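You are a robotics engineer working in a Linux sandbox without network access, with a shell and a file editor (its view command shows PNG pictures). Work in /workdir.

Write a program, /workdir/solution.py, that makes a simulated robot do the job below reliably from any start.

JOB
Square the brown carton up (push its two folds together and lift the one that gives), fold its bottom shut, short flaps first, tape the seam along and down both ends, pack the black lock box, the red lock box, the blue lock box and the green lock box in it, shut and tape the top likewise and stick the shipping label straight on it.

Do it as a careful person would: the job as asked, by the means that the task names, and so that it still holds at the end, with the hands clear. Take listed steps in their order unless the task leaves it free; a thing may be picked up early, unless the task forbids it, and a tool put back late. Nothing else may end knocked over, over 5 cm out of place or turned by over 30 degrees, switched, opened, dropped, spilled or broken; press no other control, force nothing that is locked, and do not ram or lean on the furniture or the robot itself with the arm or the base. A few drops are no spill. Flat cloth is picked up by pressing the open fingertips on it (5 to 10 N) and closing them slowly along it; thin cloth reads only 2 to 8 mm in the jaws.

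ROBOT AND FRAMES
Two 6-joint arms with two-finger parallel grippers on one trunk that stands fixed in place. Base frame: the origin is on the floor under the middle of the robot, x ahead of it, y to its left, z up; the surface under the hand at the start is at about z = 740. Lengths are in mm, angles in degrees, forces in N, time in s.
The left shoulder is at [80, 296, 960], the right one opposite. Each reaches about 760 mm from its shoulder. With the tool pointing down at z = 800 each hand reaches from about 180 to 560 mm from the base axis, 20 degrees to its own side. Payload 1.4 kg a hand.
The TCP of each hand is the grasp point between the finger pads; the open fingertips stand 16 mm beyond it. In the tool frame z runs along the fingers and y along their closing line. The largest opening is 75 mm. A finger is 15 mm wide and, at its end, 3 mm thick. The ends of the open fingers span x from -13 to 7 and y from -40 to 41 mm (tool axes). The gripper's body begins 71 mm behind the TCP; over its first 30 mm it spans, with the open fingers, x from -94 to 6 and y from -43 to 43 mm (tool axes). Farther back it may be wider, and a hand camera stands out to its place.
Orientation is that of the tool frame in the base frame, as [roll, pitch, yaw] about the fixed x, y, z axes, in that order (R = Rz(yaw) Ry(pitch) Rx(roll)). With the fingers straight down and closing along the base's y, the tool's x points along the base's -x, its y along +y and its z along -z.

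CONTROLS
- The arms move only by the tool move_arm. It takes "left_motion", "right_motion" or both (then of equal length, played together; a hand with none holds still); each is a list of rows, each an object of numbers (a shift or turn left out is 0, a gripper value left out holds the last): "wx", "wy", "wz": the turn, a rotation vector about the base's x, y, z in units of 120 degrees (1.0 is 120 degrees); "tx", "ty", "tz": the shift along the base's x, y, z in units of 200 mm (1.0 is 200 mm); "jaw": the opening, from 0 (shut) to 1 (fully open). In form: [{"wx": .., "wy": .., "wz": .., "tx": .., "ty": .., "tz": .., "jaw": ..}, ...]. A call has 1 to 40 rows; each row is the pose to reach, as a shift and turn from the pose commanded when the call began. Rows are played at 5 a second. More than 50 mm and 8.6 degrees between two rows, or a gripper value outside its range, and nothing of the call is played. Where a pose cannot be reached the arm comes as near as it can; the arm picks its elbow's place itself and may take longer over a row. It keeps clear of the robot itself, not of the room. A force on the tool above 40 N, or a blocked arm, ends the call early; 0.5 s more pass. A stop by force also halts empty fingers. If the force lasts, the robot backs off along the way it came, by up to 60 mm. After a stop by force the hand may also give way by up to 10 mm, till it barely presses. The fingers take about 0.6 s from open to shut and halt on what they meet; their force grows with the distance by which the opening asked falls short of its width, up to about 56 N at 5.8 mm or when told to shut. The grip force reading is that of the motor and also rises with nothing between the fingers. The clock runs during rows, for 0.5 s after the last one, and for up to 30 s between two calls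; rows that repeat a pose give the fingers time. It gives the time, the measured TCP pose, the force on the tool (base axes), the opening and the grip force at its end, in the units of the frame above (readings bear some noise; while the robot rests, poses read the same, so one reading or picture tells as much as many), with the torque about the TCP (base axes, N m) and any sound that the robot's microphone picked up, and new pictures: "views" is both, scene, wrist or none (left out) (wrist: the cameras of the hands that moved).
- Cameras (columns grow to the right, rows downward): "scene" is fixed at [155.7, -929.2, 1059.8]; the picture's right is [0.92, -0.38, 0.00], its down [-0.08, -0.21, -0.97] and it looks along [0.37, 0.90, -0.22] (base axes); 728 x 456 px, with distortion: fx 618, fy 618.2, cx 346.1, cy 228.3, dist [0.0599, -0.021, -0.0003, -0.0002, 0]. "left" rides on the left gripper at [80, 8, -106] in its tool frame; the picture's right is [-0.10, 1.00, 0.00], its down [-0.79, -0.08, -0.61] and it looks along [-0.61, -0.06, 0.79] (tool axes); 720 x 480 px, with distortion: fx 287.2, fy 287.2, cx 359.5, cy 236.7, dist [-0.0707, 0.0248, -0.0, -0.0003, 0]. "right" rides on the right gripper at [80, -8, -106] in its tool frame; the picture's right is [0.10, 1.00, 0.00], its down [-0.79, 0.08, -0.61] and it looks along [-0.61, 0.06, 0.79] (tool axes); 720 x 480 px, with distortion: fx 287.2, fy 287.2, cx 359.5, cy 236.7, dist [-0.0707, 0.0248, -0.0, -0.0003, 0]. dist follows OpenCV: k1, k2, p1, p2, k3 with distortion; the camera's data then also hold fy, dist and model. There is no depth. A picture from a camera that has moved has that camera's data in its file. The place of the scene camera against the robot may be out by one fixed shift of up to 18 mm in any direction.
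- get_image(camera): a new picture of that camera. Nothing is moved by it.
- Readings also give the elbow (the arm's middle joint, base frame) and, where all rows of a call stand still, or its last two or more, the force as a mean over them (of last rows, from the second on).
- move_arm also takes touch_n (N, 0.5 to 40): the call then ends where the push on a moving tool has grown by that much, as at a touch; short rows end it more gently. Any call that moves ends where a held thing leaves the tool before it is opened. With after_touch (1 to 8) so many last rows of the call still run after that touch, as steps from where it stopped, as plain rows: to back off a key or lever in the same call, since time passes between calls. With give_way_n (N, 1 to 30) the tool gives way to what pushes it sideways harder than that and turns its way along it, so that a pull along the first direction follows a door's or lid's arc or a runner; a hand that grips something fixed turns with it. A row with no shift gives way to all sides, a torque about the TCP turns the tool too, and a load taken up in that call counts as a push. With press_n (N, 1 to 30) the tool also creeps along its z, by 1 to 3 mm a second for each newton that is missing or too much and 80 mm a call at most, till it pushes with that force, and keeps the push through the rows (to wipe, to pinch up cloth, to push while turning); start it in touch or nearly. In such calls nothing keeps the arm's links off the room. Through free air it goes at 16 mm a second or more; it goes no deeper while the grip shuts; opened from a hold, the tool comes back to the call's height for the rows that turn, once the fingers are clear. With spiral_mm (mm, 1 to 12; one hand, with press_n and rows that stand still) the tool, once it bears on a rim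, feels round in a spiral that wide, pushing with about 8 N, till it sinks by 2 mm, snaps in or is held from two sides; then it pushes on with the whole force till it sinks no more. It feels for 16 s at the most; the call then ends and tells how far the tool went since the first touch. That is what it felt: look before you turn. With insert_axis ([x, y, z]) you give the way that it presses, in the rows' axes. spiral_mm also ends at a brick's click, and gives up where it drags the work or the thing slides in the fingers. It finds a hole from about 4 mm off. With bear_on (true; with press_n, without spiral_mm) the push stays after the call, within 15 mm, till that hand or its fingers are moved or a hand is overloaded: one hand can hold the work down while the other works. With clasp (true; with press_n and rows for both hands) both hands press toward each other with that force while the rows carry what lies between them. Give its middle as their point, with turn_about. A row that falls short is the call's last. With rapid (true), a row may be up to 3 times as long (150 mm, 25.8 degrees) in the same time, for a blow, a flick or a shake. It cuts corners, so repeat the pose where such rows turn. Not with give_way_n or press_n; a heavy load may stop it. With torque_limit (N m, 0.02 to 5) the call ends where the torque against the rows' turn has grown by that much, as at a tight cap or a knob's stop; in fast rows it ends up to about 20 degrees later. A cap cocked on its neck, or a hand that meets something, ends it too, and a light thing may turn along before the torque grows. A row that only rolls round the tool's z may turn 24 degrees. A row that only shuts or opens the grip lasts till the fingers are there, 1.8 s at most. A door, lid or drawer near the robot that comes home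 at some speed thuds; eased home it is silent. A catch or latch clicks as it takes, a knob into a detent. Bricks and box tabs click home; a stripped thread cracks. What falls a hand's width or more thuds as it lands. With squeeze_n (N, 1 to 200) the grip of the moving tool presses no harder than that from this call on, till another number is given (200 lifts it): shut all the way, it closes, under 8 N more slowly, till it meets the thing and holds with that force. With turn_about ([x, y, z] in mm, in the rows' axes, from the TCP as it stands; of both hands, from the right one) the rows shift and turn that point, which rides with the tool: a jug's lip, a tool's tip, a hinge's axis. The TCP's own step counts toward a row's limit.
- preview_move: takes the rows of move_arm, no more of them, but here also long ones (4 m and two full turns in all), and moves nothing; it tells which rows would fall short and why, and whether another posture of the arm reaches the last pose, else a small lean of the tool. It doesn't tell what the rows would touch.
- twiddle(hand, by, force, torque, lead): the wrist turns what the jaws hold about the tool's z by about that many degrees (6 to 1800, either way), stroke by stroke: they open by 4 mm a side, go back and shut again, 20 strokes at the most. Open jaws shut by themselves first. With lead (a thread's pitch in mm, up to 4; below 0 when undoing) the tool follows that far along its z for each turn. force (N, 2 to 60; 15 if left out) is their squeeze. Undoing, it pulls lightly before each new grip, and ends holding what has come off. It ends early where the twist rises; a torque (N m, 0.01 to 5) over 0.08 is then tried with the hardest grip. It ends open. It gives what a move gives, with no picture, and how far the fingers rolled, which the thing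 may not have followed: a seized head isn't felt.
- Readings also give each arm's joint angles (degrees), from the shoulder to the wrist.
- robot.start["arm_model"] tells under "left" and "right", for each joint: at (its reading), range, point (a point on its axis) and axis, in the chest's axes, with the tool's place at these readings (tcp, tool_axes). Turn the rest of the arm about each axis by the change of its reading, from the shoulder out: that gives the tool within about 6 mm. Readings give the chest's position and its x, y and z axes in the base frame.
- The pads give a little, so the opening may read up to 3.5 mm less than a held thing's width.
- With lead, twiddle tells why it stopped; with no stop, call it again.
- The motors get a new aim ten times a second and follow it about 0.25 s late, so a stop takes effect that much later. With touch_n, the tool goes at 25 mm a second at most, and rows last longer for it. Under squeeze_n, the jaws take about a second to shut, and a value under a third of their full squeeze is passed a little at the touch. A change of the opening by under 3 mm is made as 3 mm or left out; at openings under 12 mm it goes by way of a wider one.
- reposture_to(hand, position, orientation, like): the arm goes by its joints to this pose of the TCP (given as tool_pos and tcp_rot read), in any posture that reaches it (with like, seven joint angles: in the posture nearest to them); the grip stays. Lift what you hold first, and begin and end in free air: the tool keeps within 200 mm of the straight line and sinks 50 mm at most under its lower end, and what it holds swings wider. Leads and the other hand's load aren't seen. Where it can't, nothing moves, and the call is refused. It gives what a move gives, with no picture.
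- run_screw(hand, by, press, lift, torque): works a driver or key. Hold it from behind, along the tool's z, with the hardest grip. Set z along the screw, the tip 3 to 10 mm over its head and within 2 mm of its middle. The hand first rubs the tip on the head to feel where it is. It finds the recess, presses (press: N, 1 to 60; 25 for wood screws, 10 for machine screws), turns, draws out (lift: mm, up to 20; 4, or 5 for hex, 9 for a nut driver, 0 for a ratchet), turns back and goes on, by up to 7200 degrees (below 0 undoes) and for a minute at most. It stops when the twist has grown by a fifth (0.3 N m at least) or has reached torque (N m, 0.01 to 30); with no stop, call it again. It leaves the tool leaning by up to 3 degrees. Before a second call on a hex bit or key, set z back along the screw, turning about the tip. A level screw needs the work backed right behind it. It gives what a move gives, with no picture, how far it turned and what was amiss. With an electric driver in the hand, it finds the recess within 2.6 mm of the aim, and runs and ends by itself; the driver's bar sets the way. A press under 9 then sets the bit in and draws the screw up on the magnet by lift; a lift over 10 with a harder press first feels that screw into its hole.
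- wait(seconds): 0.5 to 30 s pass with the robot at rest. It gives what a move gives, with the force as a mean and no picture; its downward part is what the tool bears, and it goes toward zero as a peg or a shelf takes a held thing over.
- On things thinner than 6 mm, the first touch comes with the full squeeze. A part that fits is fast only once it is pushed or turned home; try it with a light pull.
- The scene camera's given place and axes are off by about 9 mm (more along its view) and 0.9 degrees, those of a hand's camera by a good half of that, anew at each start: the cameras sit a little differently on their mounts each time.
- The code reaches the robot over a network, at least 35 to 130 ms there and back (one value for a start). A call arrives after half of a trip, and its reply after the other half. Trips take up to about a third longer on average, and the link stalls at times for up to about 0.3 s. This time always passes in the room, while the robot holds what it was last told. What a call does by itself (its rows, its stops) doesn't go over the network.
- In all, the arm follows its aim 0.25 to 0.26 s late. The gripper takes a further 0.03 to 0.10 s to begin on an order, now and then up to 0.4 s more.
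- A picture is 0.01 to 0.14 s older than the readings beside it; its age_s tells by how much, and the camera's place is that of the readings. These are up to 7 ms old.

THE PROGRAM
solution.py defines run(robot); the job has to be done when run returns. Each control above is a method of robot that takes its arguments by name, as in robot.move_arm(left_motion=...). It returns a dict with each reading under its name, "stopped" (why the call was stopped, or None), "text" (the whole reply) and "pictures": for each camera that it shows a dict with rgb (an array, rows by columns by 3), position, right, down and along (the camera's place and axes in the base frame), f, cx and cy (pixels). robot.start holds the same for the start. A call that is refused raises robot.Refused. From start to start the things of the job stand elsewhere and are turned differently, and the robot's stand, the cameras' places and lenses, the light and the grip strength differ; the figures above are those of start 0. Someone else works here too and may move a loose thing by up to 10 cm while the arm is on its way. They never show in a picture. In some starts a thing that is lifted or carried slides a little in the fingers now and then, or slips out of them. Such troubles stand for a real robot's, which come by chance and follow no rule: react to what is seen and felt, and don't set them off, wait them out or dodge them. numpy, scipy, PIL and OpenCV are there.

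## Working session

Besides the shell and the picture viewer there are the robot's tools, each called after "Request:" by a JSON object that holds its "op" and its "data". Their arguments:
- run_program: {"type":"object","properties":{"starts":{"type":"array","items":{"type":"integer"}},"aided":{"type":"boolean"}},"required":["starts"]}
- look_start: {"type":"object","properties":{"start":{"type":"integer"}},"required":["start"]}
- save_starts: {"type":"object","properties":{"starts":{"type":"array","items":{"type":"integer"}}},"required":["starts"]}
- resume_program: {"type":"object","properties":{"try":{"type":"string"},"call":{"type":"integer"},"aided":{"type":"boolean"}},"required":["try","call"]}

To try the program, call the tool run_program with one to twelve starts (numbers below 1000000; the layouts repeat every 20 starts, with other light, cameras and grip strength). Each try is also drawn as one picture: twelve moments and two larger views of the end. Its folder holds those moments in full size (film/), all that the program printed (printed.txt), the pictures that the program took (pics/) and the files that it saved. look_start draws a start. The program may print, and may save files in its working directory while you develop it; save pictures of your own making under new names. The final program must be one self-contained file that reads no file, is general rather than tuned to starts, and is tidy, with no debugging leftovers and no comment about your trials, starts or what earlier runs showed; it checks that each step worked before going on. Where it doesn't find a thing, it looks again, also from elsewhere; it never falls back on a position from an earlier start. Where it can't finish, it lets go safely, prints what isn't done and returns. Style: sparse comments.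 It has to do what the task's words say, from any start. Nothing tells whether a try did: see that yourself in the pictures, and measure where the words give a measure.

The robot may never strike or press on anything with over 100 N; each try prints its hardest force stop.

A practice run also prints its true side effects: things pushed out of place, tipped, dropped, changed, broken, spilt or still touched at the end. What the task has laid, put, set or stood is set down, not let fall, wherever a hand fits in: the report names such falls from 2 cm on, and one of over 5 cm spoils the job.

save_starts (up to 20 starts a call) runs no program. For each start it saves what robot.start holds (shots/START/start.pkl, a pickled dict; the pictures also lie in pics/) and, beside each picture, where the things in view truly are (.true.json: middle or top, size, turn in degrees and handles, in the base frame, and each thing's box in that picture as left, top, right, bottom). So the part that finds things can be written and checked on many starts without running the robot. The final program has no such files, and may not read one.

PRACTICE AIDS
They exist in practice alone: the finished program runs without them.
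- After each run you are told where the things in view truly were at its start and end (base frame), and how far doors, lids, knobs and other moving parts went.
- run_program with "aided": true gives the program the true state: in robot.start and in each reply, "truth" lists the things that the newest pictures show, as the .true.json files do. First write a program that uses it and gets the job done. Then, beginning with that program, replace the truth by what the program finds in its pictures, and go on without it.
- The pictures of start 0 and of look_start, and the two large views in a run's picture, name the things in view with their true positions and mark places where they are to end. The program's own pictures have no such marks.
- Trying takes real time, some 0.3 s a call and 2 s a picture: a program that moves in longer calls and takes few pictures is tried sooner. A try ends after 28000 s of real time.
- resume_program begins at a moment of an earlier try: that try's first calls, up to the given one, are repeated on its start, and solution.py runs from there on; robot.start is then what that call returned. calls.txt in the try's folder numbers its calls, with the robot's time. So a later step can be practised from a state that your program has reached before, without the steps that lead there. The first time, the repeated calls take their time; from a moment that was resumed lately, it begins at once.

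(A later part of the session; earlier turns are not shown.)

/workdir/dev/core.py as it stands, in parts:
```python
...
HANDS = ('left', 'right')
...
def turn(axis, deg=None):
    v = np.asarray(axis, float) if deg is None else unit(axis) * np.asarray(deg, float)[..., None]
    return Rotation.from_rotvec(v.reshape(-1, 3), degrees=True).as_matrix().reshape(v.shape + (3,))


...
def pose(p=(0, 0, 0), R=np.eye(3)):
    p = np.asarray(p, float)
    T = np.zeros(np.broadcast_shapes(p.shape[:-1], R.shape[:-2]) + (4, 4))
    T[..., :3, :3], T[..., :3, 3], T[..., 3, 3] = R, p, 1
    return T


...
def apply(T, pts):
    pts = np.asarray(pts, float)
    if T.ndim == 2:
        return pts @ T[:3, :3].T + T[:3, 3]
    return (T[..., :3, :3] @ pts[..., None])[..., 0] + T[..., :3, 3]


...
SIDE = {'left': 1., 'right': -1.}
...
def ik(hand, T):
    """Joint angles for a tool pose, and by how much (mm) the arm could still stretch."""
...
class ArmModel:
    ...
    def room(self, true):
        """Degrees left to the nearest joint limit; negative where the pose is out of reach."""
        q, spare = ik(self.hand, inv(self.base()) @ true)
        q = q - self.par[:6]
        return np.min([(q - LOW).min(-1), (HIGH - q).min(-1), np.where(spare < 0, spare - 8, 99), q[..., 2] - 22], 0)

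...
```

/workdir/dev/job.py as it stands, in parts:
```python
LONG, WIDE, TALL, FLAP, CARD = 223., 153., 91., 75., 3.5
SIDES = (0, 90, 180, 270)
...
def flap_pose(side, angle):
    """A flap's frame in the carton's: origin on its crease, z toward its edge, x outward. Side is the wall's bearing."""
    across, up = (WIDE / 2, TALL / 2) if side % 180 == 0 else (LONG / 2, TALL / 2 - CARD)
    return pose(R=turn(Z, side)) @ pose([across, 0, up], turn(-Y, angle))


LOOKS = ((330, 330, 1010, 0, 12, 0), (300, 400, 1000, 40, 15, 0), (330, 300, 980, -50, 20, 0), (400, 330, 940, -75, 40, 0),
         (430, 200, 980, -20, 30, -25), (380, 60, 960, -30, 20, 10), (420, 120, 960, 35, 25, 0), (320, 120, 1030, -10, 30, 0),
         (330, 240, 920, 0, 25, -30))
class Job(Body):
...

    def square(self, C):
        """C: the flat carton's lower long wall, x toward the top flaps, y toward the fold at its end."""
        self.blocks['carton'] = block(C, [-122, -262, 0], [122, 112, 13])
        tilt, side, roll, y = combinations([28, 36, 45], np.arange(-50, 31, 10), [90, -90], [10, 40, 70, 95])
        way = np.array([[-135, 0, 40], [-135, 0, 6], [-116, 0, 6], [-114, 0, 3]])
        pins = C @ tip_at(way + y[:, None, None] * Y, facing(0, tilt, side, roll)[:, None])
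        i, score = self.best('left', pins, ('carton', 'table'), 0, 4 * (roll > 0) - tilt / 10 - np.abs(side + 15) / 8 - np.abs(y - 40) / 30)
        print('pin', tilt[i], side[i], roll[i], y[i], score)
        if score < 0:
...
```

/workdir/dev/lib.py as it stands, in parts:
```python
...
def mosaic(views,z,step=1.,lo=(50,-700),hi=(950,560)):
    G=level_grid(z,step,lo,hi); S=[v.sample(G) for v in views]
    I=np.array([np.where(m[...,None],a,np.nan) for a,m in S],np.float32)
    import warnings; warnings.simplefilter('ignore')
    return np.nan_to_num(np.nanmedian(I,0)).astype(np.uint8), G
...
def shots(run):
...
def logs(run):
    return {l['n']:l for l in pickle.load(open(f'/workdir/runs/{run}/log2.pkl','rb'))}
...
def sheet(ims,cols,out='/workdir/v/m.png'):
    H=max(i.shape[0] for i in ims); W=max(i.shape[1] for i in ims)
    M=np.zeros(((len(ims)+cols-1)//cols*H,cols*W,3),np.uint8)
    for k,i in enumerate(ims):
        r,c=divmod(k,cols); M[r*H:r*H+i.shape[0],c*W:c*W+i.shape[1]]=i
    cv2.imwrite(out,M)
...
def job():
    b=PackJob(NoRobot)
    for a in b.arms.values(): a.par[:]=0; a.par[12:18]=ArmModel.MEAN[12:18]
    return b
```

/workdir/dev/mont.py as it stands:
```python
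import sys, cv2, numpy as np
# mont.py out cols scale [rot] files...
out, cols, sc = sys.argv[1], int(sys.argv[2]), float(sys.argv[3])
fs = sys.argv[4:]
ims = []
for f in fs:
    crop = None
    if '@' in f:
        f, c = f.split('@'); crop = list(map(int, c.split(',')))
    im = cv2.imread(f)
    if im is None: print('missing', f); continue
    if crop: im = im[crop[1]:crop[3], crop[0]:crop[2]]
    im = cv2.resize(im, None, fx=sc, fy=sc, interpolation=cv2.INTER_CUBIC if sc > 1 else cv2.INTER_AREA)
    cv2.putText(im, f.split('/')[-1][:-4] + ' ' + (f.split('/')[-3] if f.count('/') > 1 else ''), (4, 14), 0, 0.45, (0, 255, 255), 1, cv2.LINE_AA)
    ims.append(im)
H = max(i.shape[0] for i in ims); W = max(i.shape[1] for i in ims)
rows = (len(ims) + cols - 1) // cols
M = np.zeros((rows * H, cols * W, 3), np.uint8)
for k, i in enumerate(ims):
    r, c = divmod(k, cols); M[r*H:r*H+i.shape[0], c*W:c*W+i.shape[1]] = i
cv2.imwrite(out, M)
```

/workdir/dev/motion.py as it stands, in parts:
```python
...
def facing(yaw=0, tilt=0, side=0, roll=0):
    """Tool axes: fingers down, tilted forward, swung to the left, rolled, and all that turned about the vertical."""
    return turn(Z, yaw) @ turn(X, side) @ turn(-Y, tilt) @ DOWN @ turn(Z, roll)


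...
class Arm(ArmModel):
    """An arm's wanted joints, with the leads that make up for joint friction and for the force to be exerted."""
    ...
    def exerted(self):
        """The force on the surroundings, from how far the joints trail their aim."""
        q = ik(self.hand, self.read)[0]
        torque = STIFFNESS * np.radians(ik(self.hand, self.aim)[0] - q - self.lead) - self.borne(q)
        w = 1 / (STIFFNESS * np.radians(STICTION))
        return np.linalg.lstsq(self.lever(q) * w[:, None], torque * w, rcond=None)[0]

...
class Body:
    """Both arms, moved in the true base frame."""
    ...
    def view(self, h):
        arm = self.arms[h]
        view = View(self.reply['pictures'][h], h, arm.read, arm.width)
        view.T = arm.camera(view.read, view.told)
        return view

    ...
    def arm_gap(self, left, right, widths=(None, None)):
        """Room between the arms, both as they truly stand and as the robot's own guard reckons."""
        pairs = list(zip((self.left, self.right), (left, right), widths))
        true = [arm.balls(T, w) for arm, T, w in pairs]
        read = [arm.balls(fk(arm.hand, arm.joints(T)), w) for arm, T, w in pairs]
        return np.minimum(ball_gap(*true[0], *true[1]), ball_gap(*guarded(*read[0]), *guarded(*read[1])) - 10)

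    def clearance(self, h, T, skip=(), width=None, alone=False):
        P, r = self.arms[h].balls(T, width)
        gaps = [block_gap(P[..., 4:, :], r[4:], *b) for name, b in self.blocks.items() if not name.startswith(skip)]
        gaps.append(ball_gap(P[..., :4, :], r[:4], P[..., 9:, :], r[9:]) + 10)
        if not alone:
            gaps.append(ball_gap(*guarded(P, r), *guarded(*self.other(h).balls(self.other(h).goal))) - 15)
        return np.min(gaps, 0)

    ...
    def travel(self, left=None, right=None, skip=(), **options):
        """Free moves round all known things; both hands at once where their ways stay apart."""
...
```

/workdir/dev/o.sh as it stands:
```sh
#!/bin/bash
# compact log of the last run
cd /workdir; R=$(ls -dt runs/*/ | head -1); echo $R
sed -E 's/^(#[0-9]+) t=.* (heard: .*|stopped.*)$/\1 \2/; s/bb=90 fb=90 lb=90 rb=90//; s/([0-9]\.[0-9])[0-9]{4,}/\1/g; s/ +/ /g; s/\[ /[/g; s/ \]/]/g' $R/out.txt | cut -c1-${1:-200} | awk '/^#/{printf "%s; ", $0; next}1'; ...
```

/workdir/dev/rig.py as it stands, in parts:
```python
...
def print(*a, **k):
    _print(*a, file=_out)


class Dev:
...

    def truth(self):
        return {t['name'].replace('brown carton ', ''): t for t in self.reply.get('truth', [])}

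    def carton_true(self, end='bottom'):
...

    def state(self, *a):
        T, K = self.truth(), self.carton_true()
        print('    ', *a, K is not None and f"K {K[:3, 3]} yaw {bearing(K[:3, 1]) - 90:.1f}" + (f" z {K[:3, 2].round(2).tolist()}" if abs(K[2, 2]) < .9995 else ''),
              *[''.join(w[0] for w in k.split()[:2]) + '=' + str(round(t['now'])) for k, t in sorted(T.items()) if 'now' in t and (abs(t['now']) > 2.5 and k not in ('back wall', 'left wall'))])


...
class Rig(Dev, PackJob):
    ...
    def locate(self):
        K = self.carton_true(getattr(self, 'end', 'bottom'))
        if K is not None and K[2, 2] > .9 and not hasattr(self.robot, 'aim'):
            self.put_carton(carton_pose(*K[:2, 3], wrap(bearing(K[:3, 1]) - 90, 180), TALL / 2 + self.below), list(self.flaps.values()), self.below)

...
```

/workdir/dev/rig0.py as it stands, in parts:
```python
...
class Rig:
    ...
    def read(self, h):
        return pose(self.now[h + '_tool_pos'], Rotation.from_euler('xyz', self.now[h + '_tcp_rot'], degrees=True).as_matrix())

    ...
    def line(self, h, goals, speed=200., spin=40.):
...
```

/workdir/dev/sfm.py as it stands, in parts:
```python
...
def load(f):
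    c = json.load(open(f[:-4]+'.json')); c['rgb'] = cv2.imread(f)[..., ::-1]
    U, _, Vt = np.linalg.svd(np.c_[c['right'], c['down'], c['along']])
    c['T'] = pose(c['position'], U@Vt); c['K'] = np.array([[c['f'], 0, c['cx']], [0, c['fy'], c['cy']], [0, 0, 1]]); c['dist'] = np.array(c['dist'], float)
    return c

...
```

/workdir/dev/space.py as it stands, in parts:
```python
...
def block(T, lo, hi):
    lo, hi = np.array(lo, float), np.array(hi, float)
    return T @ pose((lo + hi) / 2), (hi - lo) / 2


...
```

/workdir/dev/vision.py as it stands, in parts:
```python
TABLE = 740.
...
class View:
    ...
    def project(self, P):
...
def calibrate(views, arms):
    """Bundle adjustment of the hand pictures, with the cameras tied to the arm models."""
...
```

```bash
cd /workdir; dev/o.sh 170
```

```text
runs/061_start0/
resumed 149 343.2
stand {'left': (173, 15.0), 'right': (11, 8.5)} left 0 -45 90 -20 [-1.8]
 K [461.6 -107.4 818.8] yaw -138.8 z [0.75, 0.66, -0.0] bb=90 bt=-16 fb=90 lb=90 rb=90 rw=88
 K [421.7 -132.4 793.7] yaw -140.7 z [-0.0, 0.03, -1.0] bb=90 bt=-4 fb=90 lb=90 rb=90 rw=88
 K [423.8 -135.9 788.1] yaw -141.0 bb=90 bt=-3 fb=90 lb=90 rb=90 rw=88
 K [425.9 -137.9 787.5] yaw -141.5 rw=88
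 K [425.9 -137.9 787.4] yaw -141.5 rw=88
black [(9, (15, -24, 4, 10, 0, -90, 42))]
move black left 29.6 0 0 0 [349.2 151.3 772.5]
 161 black 54.8 [334.0, 126.0, 814.0] -149.0 1 model [333.9 122.9 813.2] -149 [0. 0.3 2.]
 163 black 54.8 [347.0, 154.0, 759.0] 119.0 0 model [347.4 150.9 757.4] 120 [0. 0. 0.5]
black [(9, (15, -24, 4, 10, 0, -90, 42))]
 170 black 0.0 [354.0, 163.0, 758.0] 125.0 0 model [351.5 143.7 811.6] 120 [0.4 -0.8 1.2]
 171 black 0.0 [354.0, 163.0, 758.0] 125.0 0 model [451.6 -166.8 927.3] -51 [0.3 0.1 0.2]
 173 black 0.0 [354.0, 163.0, 758.0] 125.0 0 model [454.4 -182.3 771.1] -51 [-0.2 0. -0.]
draw [(2.8, 5)]
 178 black 0.0 [354.0, 163.0, 758.0] 125.0 0 model [451.2 -166.2 927.1] -51 [0.2 -0.2 0.]
 K [426. -138. 787.2] yaw -141.2 bb=90 fb=90 rw=88
red [(7, (15, -24, 8, 10, 0, 90, 42))]
move red left 29.6 0 0 0 [349.2 151.3 772.5]
 182 red 54.8 [317.0, 291.0, 817.0] 157.0 0 model [313.3 288.6 815.] 158 [-0.1 -0.2 2.7]
 184 red 54.9 [351.0, 149.0, 793.0] 119.0 0 model [351.2 147.3 779.6] 120 [1.4 0.1 -14.]
red [(7, (15, -24, 8, 10, 0, 90, 42))]
 191 red 37.0 [348.0, 154.0, 791.0] 130.0 88 model [350.5 141.4 805.3] 120 [0.4 -0.9 2.2]
 192 red 35.5 [383.0, -89.0, 930.0] 133.0 101 model [397.8 -106.4 930.] 129 [-0.1 1.1 -0.9]
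 194 red 35.2 [376.0, -82.0, 800.0] 134.0 97 model [389.9 -95.3 775.4] 129 [0.4 0.9 -0.6]
draw [(-2.3, 1)]
 199 red 0.0 [339.0, -92.0, 775.0] 126.0 90 model [398.7 -103.7 927.8] 129 [0.1 0.3 -0.]
 K [383.4 -134.4 787.2] yaw -140.3 bb=90 bt=-3 lb=90 rw=88
blue [(8, (15, -24, 20, 20, 0, -90, 42)), (5, (25, 0, 16, 20, 5, -90, 30))]
move blue left 28.9 -10 0 0 [405.9 91.5 772.]
 203 blue 54.8 [513.0, 114.0, 806.0] 165.0 1 model [510.9 114.4 808.3] 165 [-0. 0.3 3.]
 205 blue 54.8 [409.0, 92.0, 758.0] 160.0 0 model [407. 90.2 758.5] 160 [0.1 0.2 0.2]
blue [(8, (15, -24, 20, 20, 0, -90, 42)), (5, (25, 0, 16, 20, 5, -90, 30))]
 212 blue 54.8 [403.0, 91.0, 805.0] 160.0 1 model [401. 90.1 807.3] -20 [-0.3 0.4 1.3]
 213 blue 54.8 [441.0, -162.0, 924.0] 129.0 19 model [448.8 -167.3 922.1] -51 [0.3 0.1 1.]
 215 blue 54.8 [468.0, -154.0, 785.0] 129.0 19 model [476.4 -158.8 782.3] -50 [4.3 -0.3 -4.6]
 218 blue 62.7 [471.0, -149.0, 765.0] 127.0 0 model [452.2 -165.9 927.] -51 [0. -0.1 0.4]
 K [397.8 -125.9 787.3] yaw -143.7 bb=90 bt=-4 fb=90 lb=90
green [(7, (15, -24, 20, 20, 0, 90, 42))]
move green left 29.6 0 0 0 [408.6 90.5 772.5]
 222 green 54.9 [477.0, 235.0, 808.0] -9.0 1 model [475.1 233.9 809.8] -9 [0.2 0.1 3.2]
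 224 green 54.9 [407.0, 90.0, 758.0] -20.0 0 model [407.9 88. 758.2] -20 [0.2 0.4 0.7]
green [(7, (15, -24, 20, 20, 0, 90, 42))]
 231 green 54.9 [397.0, 90.0, 802.0] -21.0 1 model [398. 88.7 805.4] -20 [-0.7 -0.1 2.8]
 232 green 54.9 [396.0, -109.0, 923.0] 128.0 18 model [395.6 -106.2 922.9] 129 [0.4 0.3 1.6]
 234 green 54.8 [415.0, -73.0, 799.0] 125.0 23 model [409.5 -67.9 802.1] 129 [2.4 2.7 -7.6]
 237 green 62.8 [417.0, -74.0, 784.0] 120.0 23 model [398.6 -102.2 926.9] 129 [-0.1 -0.1 -0.1]
 K [405.1 -123.5 787.2] yaw -140.8 bb=90 bt=-4 fb=90 rw=88
```

```bash
cd /workdir; cat > /tmp/a.py <<'E'
exec(open('/workdir/dev/lib.py').read())
L=logs('061_start0')
for n in list(range(163,171)):
    l=L[n]; out=[]
    T={t['name']:t for t in l['reply'].get('truth',[])}; t=T.get('black lock box',{})
    for h in HANDS:
        a=Arm.__new__(Arm); a.__dict__.update(l['arms'][h])
        out+=[h[0],a.tip,'goal',apply(a.goal,a.point),'F',a.exerted(),a.width]
    print(n,*out,t.get('centre'),t.get('yaw'))
E
python3 /tmp/a.py | cut -c1-230
```

```text
163 l [347.4 150.9 755.4] goal [349.9 150.  756. ] F [0.  0.  0.5] 54.8 r [ 245.8 -328.1  975.7] goal [ 245.7 -330.   974.5] F [ 0.1 -0.4 -1.2] 0.0 [347.0, 154.0, 759.0] 119.0
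164 l [346.3 151.  754.4] goal [349.9 150.  756. ] F [0.1 0.1 0.9] 71.8 r [ 245.7 -328.1  975.7] goal [ 245.7 -330.   974.5] F [ 0.1 -0.4 -1.2] 0.0 [347.0, 154.0, 758.0] 120.0
165 l [349.8 150.5 814.2] goal [349.9 150.  816. ] F [ 0.  -0.2  0.6] 71.8 r [ 245.7 -328.1  975.6] goal [ 245.7 -330.   974.5] F [ 0.1 -0.4 -1.3] 0.0 [347.0, 154.0, 758.0] 120.0
166 l [245.2 332.8 973.4] goal [245.7 330.  974.4] F [-0.  -0.7  0.5] 71.8 r [ 245.5 -328.   975.5] goal [ 245.7 -330.   974.5] F [ 0.1 -0.4 -1.1] 0.0 [347.0, 154.0, 758.0] 120.0
167 l [244.8 332.8 973.1] goal [245.7 330.  974.4] F [-0.1 -0.7  0.8] 71.8 r [366.8 123.8 820.6] goal [366.5 121.4 817.8] F [ 0.4  0.3 -0.4] 74.4 [347.0, 154.0, 758.0] 120.0
168 l [244.8 332.8 973. ] goal [245.7 330.  974.4] F [-0.  -0.7  0.8] 71.8 r [362.8 129.9 780.5] goal [362.  129.2 759. ] F [ 0.3  2.3 -4.7] 74.4 [347.0, 154.0, 758.0] 120.0
169 l [244.1 332.  973. ] goal [245.7 330.  974.4] F [-0.1 -0.5  0.9] 71.8 r [364. 135. 781.] goal [362.  129.2 759. ] F [-0.2  1.1 -5.3] 0.0 [354.0, 164.0, 758.0] 125.0
170 l [244.  331.9 972.9] goal [245.7 330.  974.4] F [-0.1 -0.5  1. ] 71.8 r [363.4 122.9 812.5] goal [366.5 121.4 817.8] F [ 0.4 -0.8  1.2] 0.0 [354.0, 163.0, 758.0] 125.0
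```

View /workdir/runs/061_start0/c237_right.png

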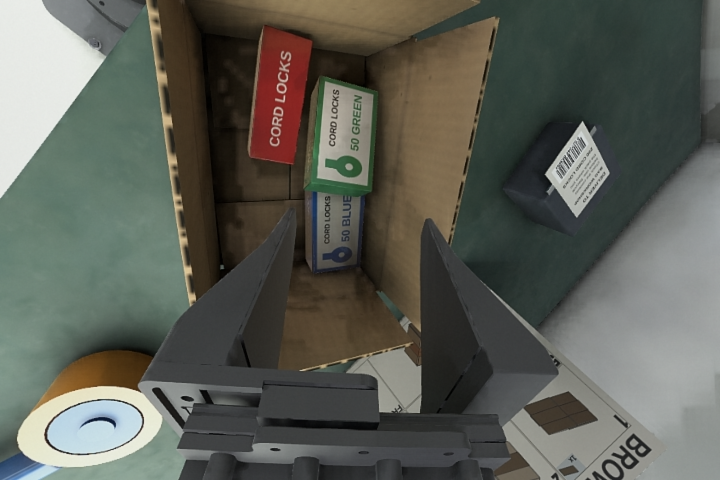

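```bash
cd /workdir; python3 dev/mont.py v/m.png 5 0.42 $(for s in $(seq 0 19); do echo shots/$s/pics/000_right.png; done); sed -i "s/not hasattr(self.robot, 'aim')/type(self.robot).__name__ != 'Fake'/g" dev/rig.py
```

```text
(no output)
```

View /workdir/v/m.png

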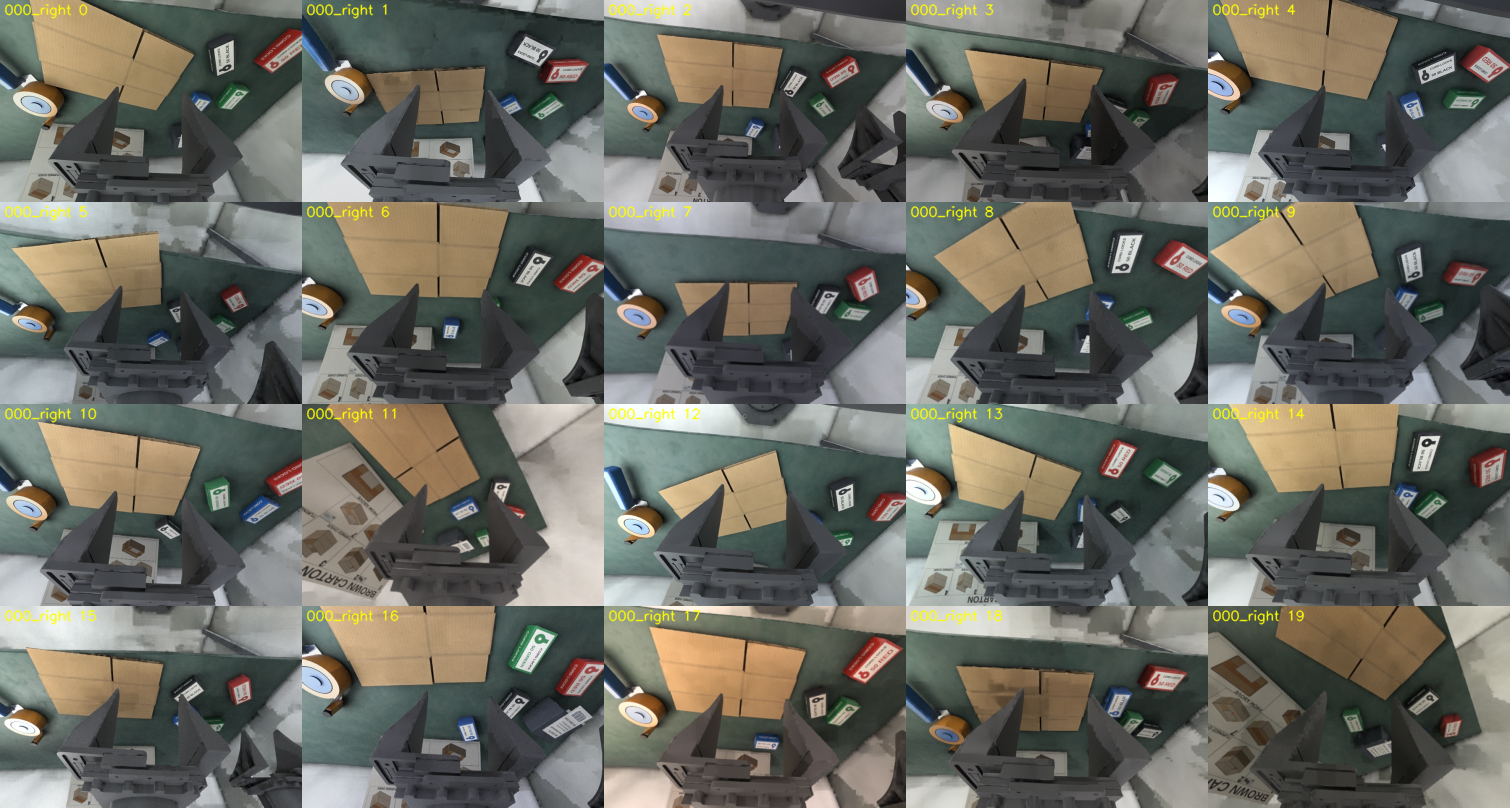

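```bash
cd /workdir; cat >> dev/lib.py <<'E'
def true_carton(l,end='bottom'):
    s=open('/workdir/dev/rig.py').read(); ns=dict(globals())
    exec('class D:\n'+s[s.index('    def truth(self)'):s.index('    def state(self')],ns)
    d=ns['D'](); d.reply=l['reply']; return d.carton_true(end)
def draw(im,v,pts,col=(0,255,255),closed=True):
    pts=np.asarray(pts,float); pts=np.r_[pts,pts[:1]] if closed else pts
    for a,b in zip(pts[:-1],pts[1:]):
        u=v.project(np.linspace(a,b,12)); u=u[u[:,0]>-5e3]
        if len(u)>1: cv2.polylines(im,[(u*16).astype(np.int32)],False,col,1,cv2.LINE_AA,4)
def draw_carton(im,v,K,flaps=(0,0,0,0),col=(0,255,255)):
    for side,a in zip(SIDES,flaps):
        h=(LONG if side%180==0 else WIDE)/2
        draw(im,v,apply(K@flap_pose(side,a),[[0,2-h,0],[0,2-h,FLAP],[0,h-2,FLAP],[0,h-2,0]]),col)
        draw(im,v,apply(K@flap_pose(side,0),[[0,-h,0],[0,-h,-TALL],[0,h,-TALL],[0,h,0]]),col)
def draw_box(im,v,B,col=(255,0,255)):
    draw(im,v,apply(B,[[x*47.5,y*28,36] for x,y in ((1,1),(1,-1),(-1,-1),(-1,1))]),col)
E
cat > /tmp/a.py <<'E'
exec(open('/workdir/dev/lib.py').read())
L=logs('061_start0'); S=shots('061_start0'); ims=[]
for (n,h),v in list(S.items())[:2]:
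    im=v.rgb[...,::-1].copy(); draw_carton(im,v,true_carton(L[n],'top'))
    for t in L[n]['reply']['truth']:
        if 'lock' in t['name']: draw_box(im,v,pose([*t['centre'][:2],t['centre'][2]-18],turn(Z,t['yaw'])))
    a=Arm.__new__(Arm); a.__dict__.update(L[n]['arms']['right'])
    for s in (1,-1): draw(im,v,apply(a.now,[[6.5,s*a.width/2,16],[6.5,s*a.width/2,-50]]),(0,255,0),False)
    print(n,ik('right',a.read)[0]); ims.append(im)
print(a.par); sheet(ims,2)
E
python3 /tmp/a.py
```

```text
178 [ 32.4  22.9  90.3  62.6 103.8 -97.7]
199 [12.9 34.3 72.9 77.7 72.1 62.1]
[  0.7  -0.    0.6  -7.6  -0.3   1.7   0.5   0.1   0.2  -1.1  -2.8   2.9   0.    0.1   0.    0.3   0.9   1.   -0.2  -0.6   0.  -22.8  -8.5   5.7]
```

View /workdir/v/m.png

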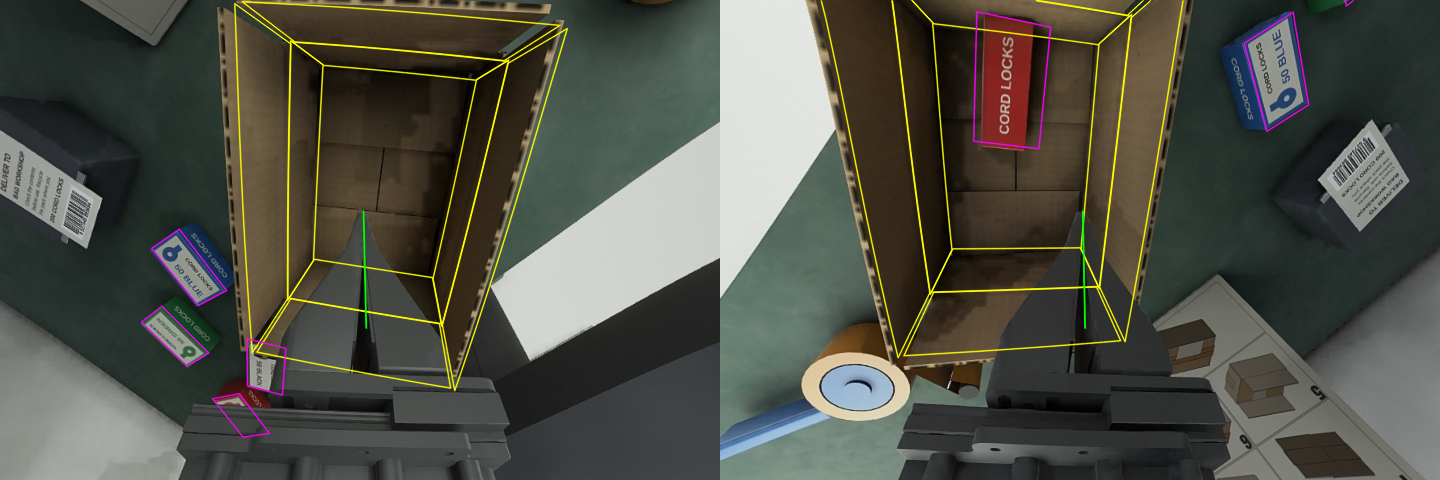

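```bash
cd /workdir; cat > /tmp/a.py <<'E'
exec(open('/workdir/dev/lib.py').read())
ims=[]
for s in (11,19,1):
    st=pickle.load(open(f'/workdir/shots/{s}/start.pkl','rb'))
    class R: start=st
    g=Body(R); V=[g.view(h) for h in HANDS]
    im,G=mosaic(V,742,3.,(-100,-900),(1100,700)); im=np.ascontiguousarray(im[...,::-1])
    for x in range(0,1100,200): cv2.line(im,((x+100)//3,0),((x+100)//3,999),(255,255,0),1)
    for y in range(-800,700,200): cv2.line(im,(0,(700-y)//3),(999,(700-y)//3),(255,255,0) if y else (0,0,255),1)
    ims.append(np.ascontiguousarray(np.rot90(im)))
for s in (11,19,1): ims.append(cv2.resize(cv2.imread(f'/workdir/shots/{s}/pics/000_scene.png'),(533,334)))
sheet(ims,3)
E
python3 /tmp/a.py
```

```text
(no output)
```

View /workdir/v/m.png

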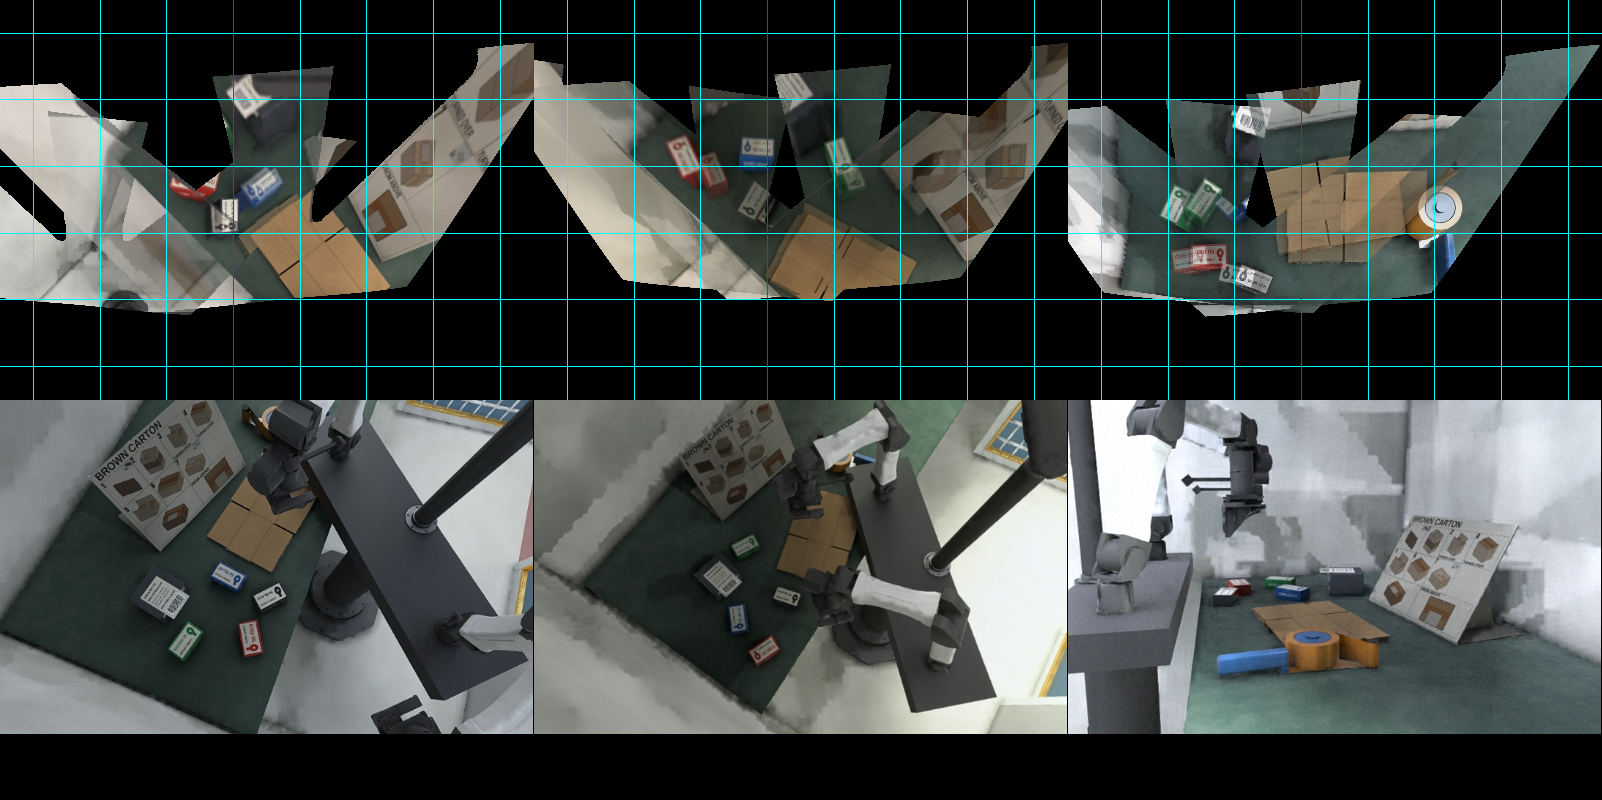

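```bash
cd /workdir; python3 - <<'E'
s=open('dev/job.py').read()
a=s.index("LOOKS = "); b=s.index("    def square")
s=s[:a]+'''LOOKS = ((330, 330, 1010, 0, 12, 0, 0), (300, 400, 1000, 40, 15, 0, 0), (330, 300, 980, -50, 20, 0, 0), (400, 330, 950, -75, 40, 0, 0),
         (380, 200, 930, -17, 5, 0, 100), (430, 200, 980, -20, 30, -25, 0), (500, 100, 940, -24, 45, 0, 90), (380, 60, 960, -30, 20, 10, 0),
         (320, 120, 1030, -10, 30, 0, 0), (420, 120, 960, 35, 25, 0, 0), (370, 40, 920, -40, 5, 0, -100), (480, 40, 940, -32, 45, 0, -90),
         (330, 240, 920, 0, 25, -30, 0))


class Job(Body):
    def survey(self, looks=LOOKS):
        """Pictures of the table from many sides, which also tell how the arms truly stand."""
        views = [self.view(h) for h in HANDS]
        self.blocks['unknown'] = block(pose(), [-500, -900, 0], [900, 900, TABLE + 110])
        for i in range(len(looks)):
            goals = {}
            for h, k in (('right', i), ('left', (i + 6) % len(looks))):
                x, y, z, yaw, tilt, side, roll = looks[k]
                s = SIDE[h]
                goals[h] = pose([x, y * s, z], facing(yaw * s, tilt, side * s, roll * s))
            self.travel(**goals, hold=2, jaw={h: 0 for h in HANDS}, views='wrist')
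            views += [self.view(h) for h in HANDS]
        del self.blocks['unknown']
        self.fit = calibrate(views, self.arms)
        return views

'''+s[b:]
open('dev/job.py','w').write(s)
E
cat > /tmp/a.py <<'E'
exec(open('/workdir/dev/lib.py').read())
g=job()
def P(h,k):
    x,y,z,yaw,tilt,side,roll=LOOKS[k]; s=SIDE[h]; return pose([x,y*s,z],facing(yaw*s,tilt,side*s,roll*s))
for k in range(len(LOOKS)): print(k,ik('left',P('left',k))[0],round(g.left.room(P('left',k))),round(g.clearance('left',P('left',k),alone=True)))
for d in range(13): print(d,min(round(g.arm_gap(P('left',(i+d)%13),P('right',i))) for i in range(13)))
E
python3 /tmp/a.py
```

```text
0 [-6.1 -1.2 98.1 71.2 88.7 -6. ] 17 95
1 [-22.6  -6.6 105.4  66.8  94.4  16.9] 21 93
2 [ -2.6  -6.1 109.6  64.   74.2 -50.9] 24 92
3 [-17.4  15.2  96.5  70.3  50.  -93.1] 18 178
4 [ 25.2   9.4 106.2  59.5  90.7 -91.8] 26 117
5 [ 3.  10.7 98.  45.9 60.3 -3.3] 42 150
6 [ 31.4  14.8 113.6   6.9  95.3 -84.7] 33 131
7 [ 41.5  20.9  84.6  56.4 103.2   7.6] 32 123
8 [ 38.6  -5.8 100.6  58.3 103.9  25.3] 30 56
9 [ 30.5  22.9  81.2  65.  112.6  63.3] 23 150
10 [33.5 24.6 88.6 61.8 89.4 93.5] 24 156
11 [ 25.   16.9 110.9   7.5  85.1  85.1] 33 149
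12 [ -5.9 -10.5 134.2  30.8  60.4   7.8] 41 53
0 -111
1 -24
2 -35
3 -46
4 -30
5 31
6 60
7 60
8 31
9 -30
10 -46
11 -35
12 -24
```

```bash
cd /workdir; ls -la . dev | head -120; wc -l dev/*.py
```

```text
.:
total 116
drwxr-xr-x  9 agent agent  4096 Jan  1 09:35 .
drwxr-xr-x 22 root  root   4096 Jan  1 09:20 ..
drwxr-xr-x  2 agent agent  4096 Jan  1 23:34 __pycache__
drwxr-xr-x  2 agent agent  4096 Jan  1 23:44 dev
drwxr-xr-x  2 agent agent  4096 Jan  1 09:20 pics
drwxr-xr-x 68 agent agent  4096 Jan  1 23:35 runs
drwxr-xr-x 22 agent agent  4096 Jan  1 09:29 shots
-rw-r--r--  1 agent agent 78063 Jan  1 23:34 solution.py
drwxr-xr-x  3 agent agent  4096 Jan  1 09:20 start0
drwxr-xr-x  2 agent agent  4096 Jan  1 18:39 v

dev:
total 636
drwxr-xr-x 2 agent agent   4096 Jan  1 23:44 .
drwxr-xr-x 9 agent agent   4096 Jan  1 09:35 ..
-rw-r--r-- 1 agent agent 141348 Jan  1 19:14 bound.pkl
-rwxr-xr-x 1 agent agent    167 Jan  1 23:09 build.sh
-rw-r--r-- 1 agent agent   1598 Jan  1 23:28 bx.py
-rw-r--r-- 1 agent agent    581 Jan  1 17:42 cal0.pkl
-rw-r--r-- 1 agent agent    581 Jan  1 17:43 cal1.pkl
-rw-r--r-- 1 agent agent    581 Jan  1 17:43 cal11.pkl
-rw-r--r-- 1 agent agent   1757 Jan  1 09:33 camerr.py
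-rw-r--r-- 1 agent agent    583 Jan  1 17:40 chk.py
-rw-r--r-- 1 agent agent    901 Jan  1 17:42 chk2.py
-rw-r--r-- 1 agent agent   6310 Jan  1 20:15 core.py
-rw-r--r-- 1 agent agent   5087 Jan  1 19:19 core_old.py
-rw-r--r-- 1 agent agent   2173 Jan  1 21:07 dry.py
-rw-r--r-- 1 agent agent    963 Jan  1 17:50 e1.py
-rw-r--r-- 1 agent agent    337 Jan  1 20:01 e10.py
-rw-r--r-- 1 agent agent   1175 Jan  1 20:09 e11.py
-rw-r--r-- 1 agent agent   1680 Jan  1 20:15 e12.py
-rw-r--r-- 1 agent agent    191 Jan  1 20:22 e13.py
-rw-r--r-- 1 agent agent    910 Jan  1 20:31 e14.py
-rw-r--r-- 1 agent agent    723 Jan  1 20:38 e15.py
-rw-r--r-- 1 agent agent    824 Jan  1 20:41 e16.py
-rw-r--r-- 1 agent agent    633 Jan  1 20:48 e17.py
-rw-r--r-- 1 agent agent    981 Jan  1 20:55 e18.py
-rw-r--r-- 1 agent agent   1375 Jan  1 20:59 e19.py
-rw-r--r-- 1 agent agent   1067 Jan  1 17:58 e2.py
-rw-r--r-- 1 agent agent    478 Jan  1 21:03 e20.py
-rw-r--r-- 1 agent agent   1137 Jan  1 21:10 e21.py
-rw-r--r-- 1 agent agent    573 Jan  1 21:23 e22.py
-rw-r--r-- 1 agent agent    419 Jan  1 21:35 e23.py
-rw-r--r-- 1 agent agent    382 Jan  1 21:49 e24.py
-rw-r--r-- 1 agent agent    983 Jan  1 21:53 e25.py
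-rw-r--r-- 1 agent agent   1289 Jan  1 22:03 e26.py
-rw-r--r-- 1 agent agent    979 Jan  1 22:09 e27.py
-rw-r--r-- 1 agent agent   1017 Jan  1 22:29 e28.py
-rw-r--r-- 1 agent agent    535 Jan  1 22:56 e29.py
-rw-r--r-- 1 agent agent    968 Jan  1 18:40 e3.py
-rw-r--r-- 1 agent agent    507 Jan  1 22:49 e30.py
-rw-r--r-- 1 agent agent    177 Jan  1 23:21 e31.py
-rw-r--r-- 1 agent agent    671 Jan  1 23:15 e32.py
-rw-r--r-- 1 agent agent    324 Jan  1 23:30 e33.py
-rw-r--r-- 1 agent agent   1357 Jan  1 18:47 e4.py
-rw-r--r-- 1 agent agent    855 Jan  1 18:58 e5.py
-rw-r--r-- 1 agent agent   1321 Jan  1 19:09 e6.py
-rw-r--r-- 1 agent agent    571 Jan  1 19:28 e7.py
-rw-r--r-- 1 agent agent   1541 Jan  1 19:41 e8.py
-rw-r--r-- 1 agent agent   1148 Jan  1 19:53 e9.py
-rw-r--r-- 1 agent agent   1105 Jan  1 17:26 e_cal.py
-rw-r--r-- 1 agent agent   2955 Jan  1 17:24 fit1.py
-rw-r--r-- 1 agent agent   9276 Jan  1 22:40 fold.py
-rw-r--r-- 1 agent agent   8743 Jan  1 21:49 fold_old.py
-rw-r--r-- 1 agent agent    738 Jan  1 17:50 fr.py
-rw-r--r-- 1 agent agent   6885 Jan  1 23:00 gun.py
-rw-r--r-- 1 agent agent  13430 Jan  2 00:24 job.py
-rw-r--r-- 1 agent agent   2082 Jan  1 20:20 job_clasp_old.py
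-rw-r--r-- 1 agent agent    855 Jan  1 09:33 kin0.py
-rw-r--r-- 1 agent agent    797 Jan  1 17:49 kp.py
-rwxr-xr-x 1 agent agent    348 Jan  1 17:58 last.sh
-rw-r--r-- 1 agent agent   1834 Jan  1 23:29 lay.py
-rw-r--r-- 1 agent agent  72875 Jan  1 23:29 layouts.pkl
-rw-r--r-- 1 agent agent    495 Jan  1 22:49 lg.py
-rw-r--r-- 1 agent agent   4330 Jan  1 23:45 lib.py
-rw-r--r-- 1 agent agent    945 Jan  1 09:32 mont.py
-rw-r--r-- 1 agent agent  11940 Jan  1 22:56 motion.py
-rw-r--r-- 1 agent agent   7209 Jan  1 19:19 motion_old.py
-rwxr-xr-x 1 agent agent    354 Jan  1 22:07 o.sh
-rw-r--r-- 1 agent agent  10572 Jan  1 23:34 pack.py
-rw-r--r-- 1 agent agent    648 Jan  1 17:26 pick_cal.py
-rw-r--r-- 1 agent agent    738 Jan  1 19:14 pv.py
-rw-r--r-- 1 agent agent   1801 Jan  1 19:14 pv2.py
-rw-r--r-- 1 agent agent   1982 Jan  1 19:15 pv3.py
-rw-r--r-- 1 agent agent    734 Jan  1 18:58 r1.py
-rw-r--r-- 1 agent agent   1049 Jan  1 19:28 r2.py
-rw-r--r-- 1 agent agent   1118 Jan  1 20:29 r3.py
-rw-r--r-- 1 agent agent    499 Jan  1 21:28 r4.py
-rw-r--r-- 1 agent agent    535 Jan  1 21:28 r5.py
-rw-r--r-- 1 agent agent   1338 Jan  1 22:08 r6.py
-rw-r--r-- 1 agent agent   1405 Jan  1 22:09 r7.py
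-rw-r--r-- 1 agent agent   7909 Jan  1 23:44 rig.py
-rw-r--r-- 1 agent agent   6879 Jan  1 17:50 rig0.py
-rw-r--r-- 1 agent agent   1875 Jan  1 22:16 scan.py
-rw-r--r-- 1 agent agent   5759 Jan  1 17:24 sfm.py
-rw-r--r-- 1 agent agent   2344 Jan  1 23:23 space.py
-rw-r--r-- 1 agent agent    975 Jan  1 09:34 t_ik.py
-rw-r--r-- 1 agent agent   1238 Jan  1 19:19 t_sp.py
-rw-r--r-- 1 agent agent    971 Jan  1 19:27 t_sp2.py
-rw-r--r-- 1 agent agent   9365 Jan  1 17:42 vision.py
    28 dev/bx.py
    30 dev/camerr.py
    11 dev/chk.py
    17 dev/chk2.py
   189 dev/core.py
   166 dev/core_old.py
    41 dev/dry.py
    18 dev/e1.py
    12 dev/e10.py
    29 dev/e11.py
    28 dev/e12.py
    11 dev/e13.py
    24 dev/e14.py
    18 dev/e15.py
    21 dev/e16.py
    18 dev/e17.py
    22 dev/e18.py
    32 dev/e19.py
    26 dev/e2.py
    15 dev/e20.py
    25 dev/e21.py
    23 dev/e22.py
    15 dev/e23.py
    13 dev/e24.py
    25 dev/e25.py
    32 dev/e26.py
    21 dev/e27.py
    25 dev/e28.py
    15 dev/e29.py
    19 dev/e3.py
    13 dev/e30.py
    12 dev/e31.py
    17 dev/e32.py
    16 dev/e33.py
    25 dev/e4.py
    19 dev/e5.py
    36 dev/e6.py
    19 dev/e7.py
    27 dev/e8.py
    24 dev/e9.py
    26 dev/e_cal.py
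    55 dev/fit1.py
   160 dev/fold.py
   160 dev/fold_old.py
    18 dev/fr.py
   118 dev/gun.py
   228 dev/job.py
    34 dev/job_clasp_old.py
    19 dev/kin0.py
    15 dev/kp.py
    24 dev/lay.py
     9 dev/lg.py
    83 dev/lib.py
    21 dev/mont.py
   245 dev/motion.py
   167 dev/motion_old.py
   186 dev/pack.py
    11 dev/pick_cal.py
    13 dev/pv.py
    27 dev/pv2.py
    28 dev/pv3.py
    15 dev/r1.py
    22 dev/r2.py
    22 dev/r3.py
     9 dev/r4.py
    10 dev/r5.py
    23 dev/r6.py
    24 dev/r7.py
   169 dev/rig.py
   170 dev/rig0.py
    36 dev/scan.py
    84 dev/sfm.py
    50 dev/space.py
    23 dev/t_ik.py
    14 dev/t_sp.py
    22 dev/t_sp2.py
   193 dev/vision.py
  3710 total
```

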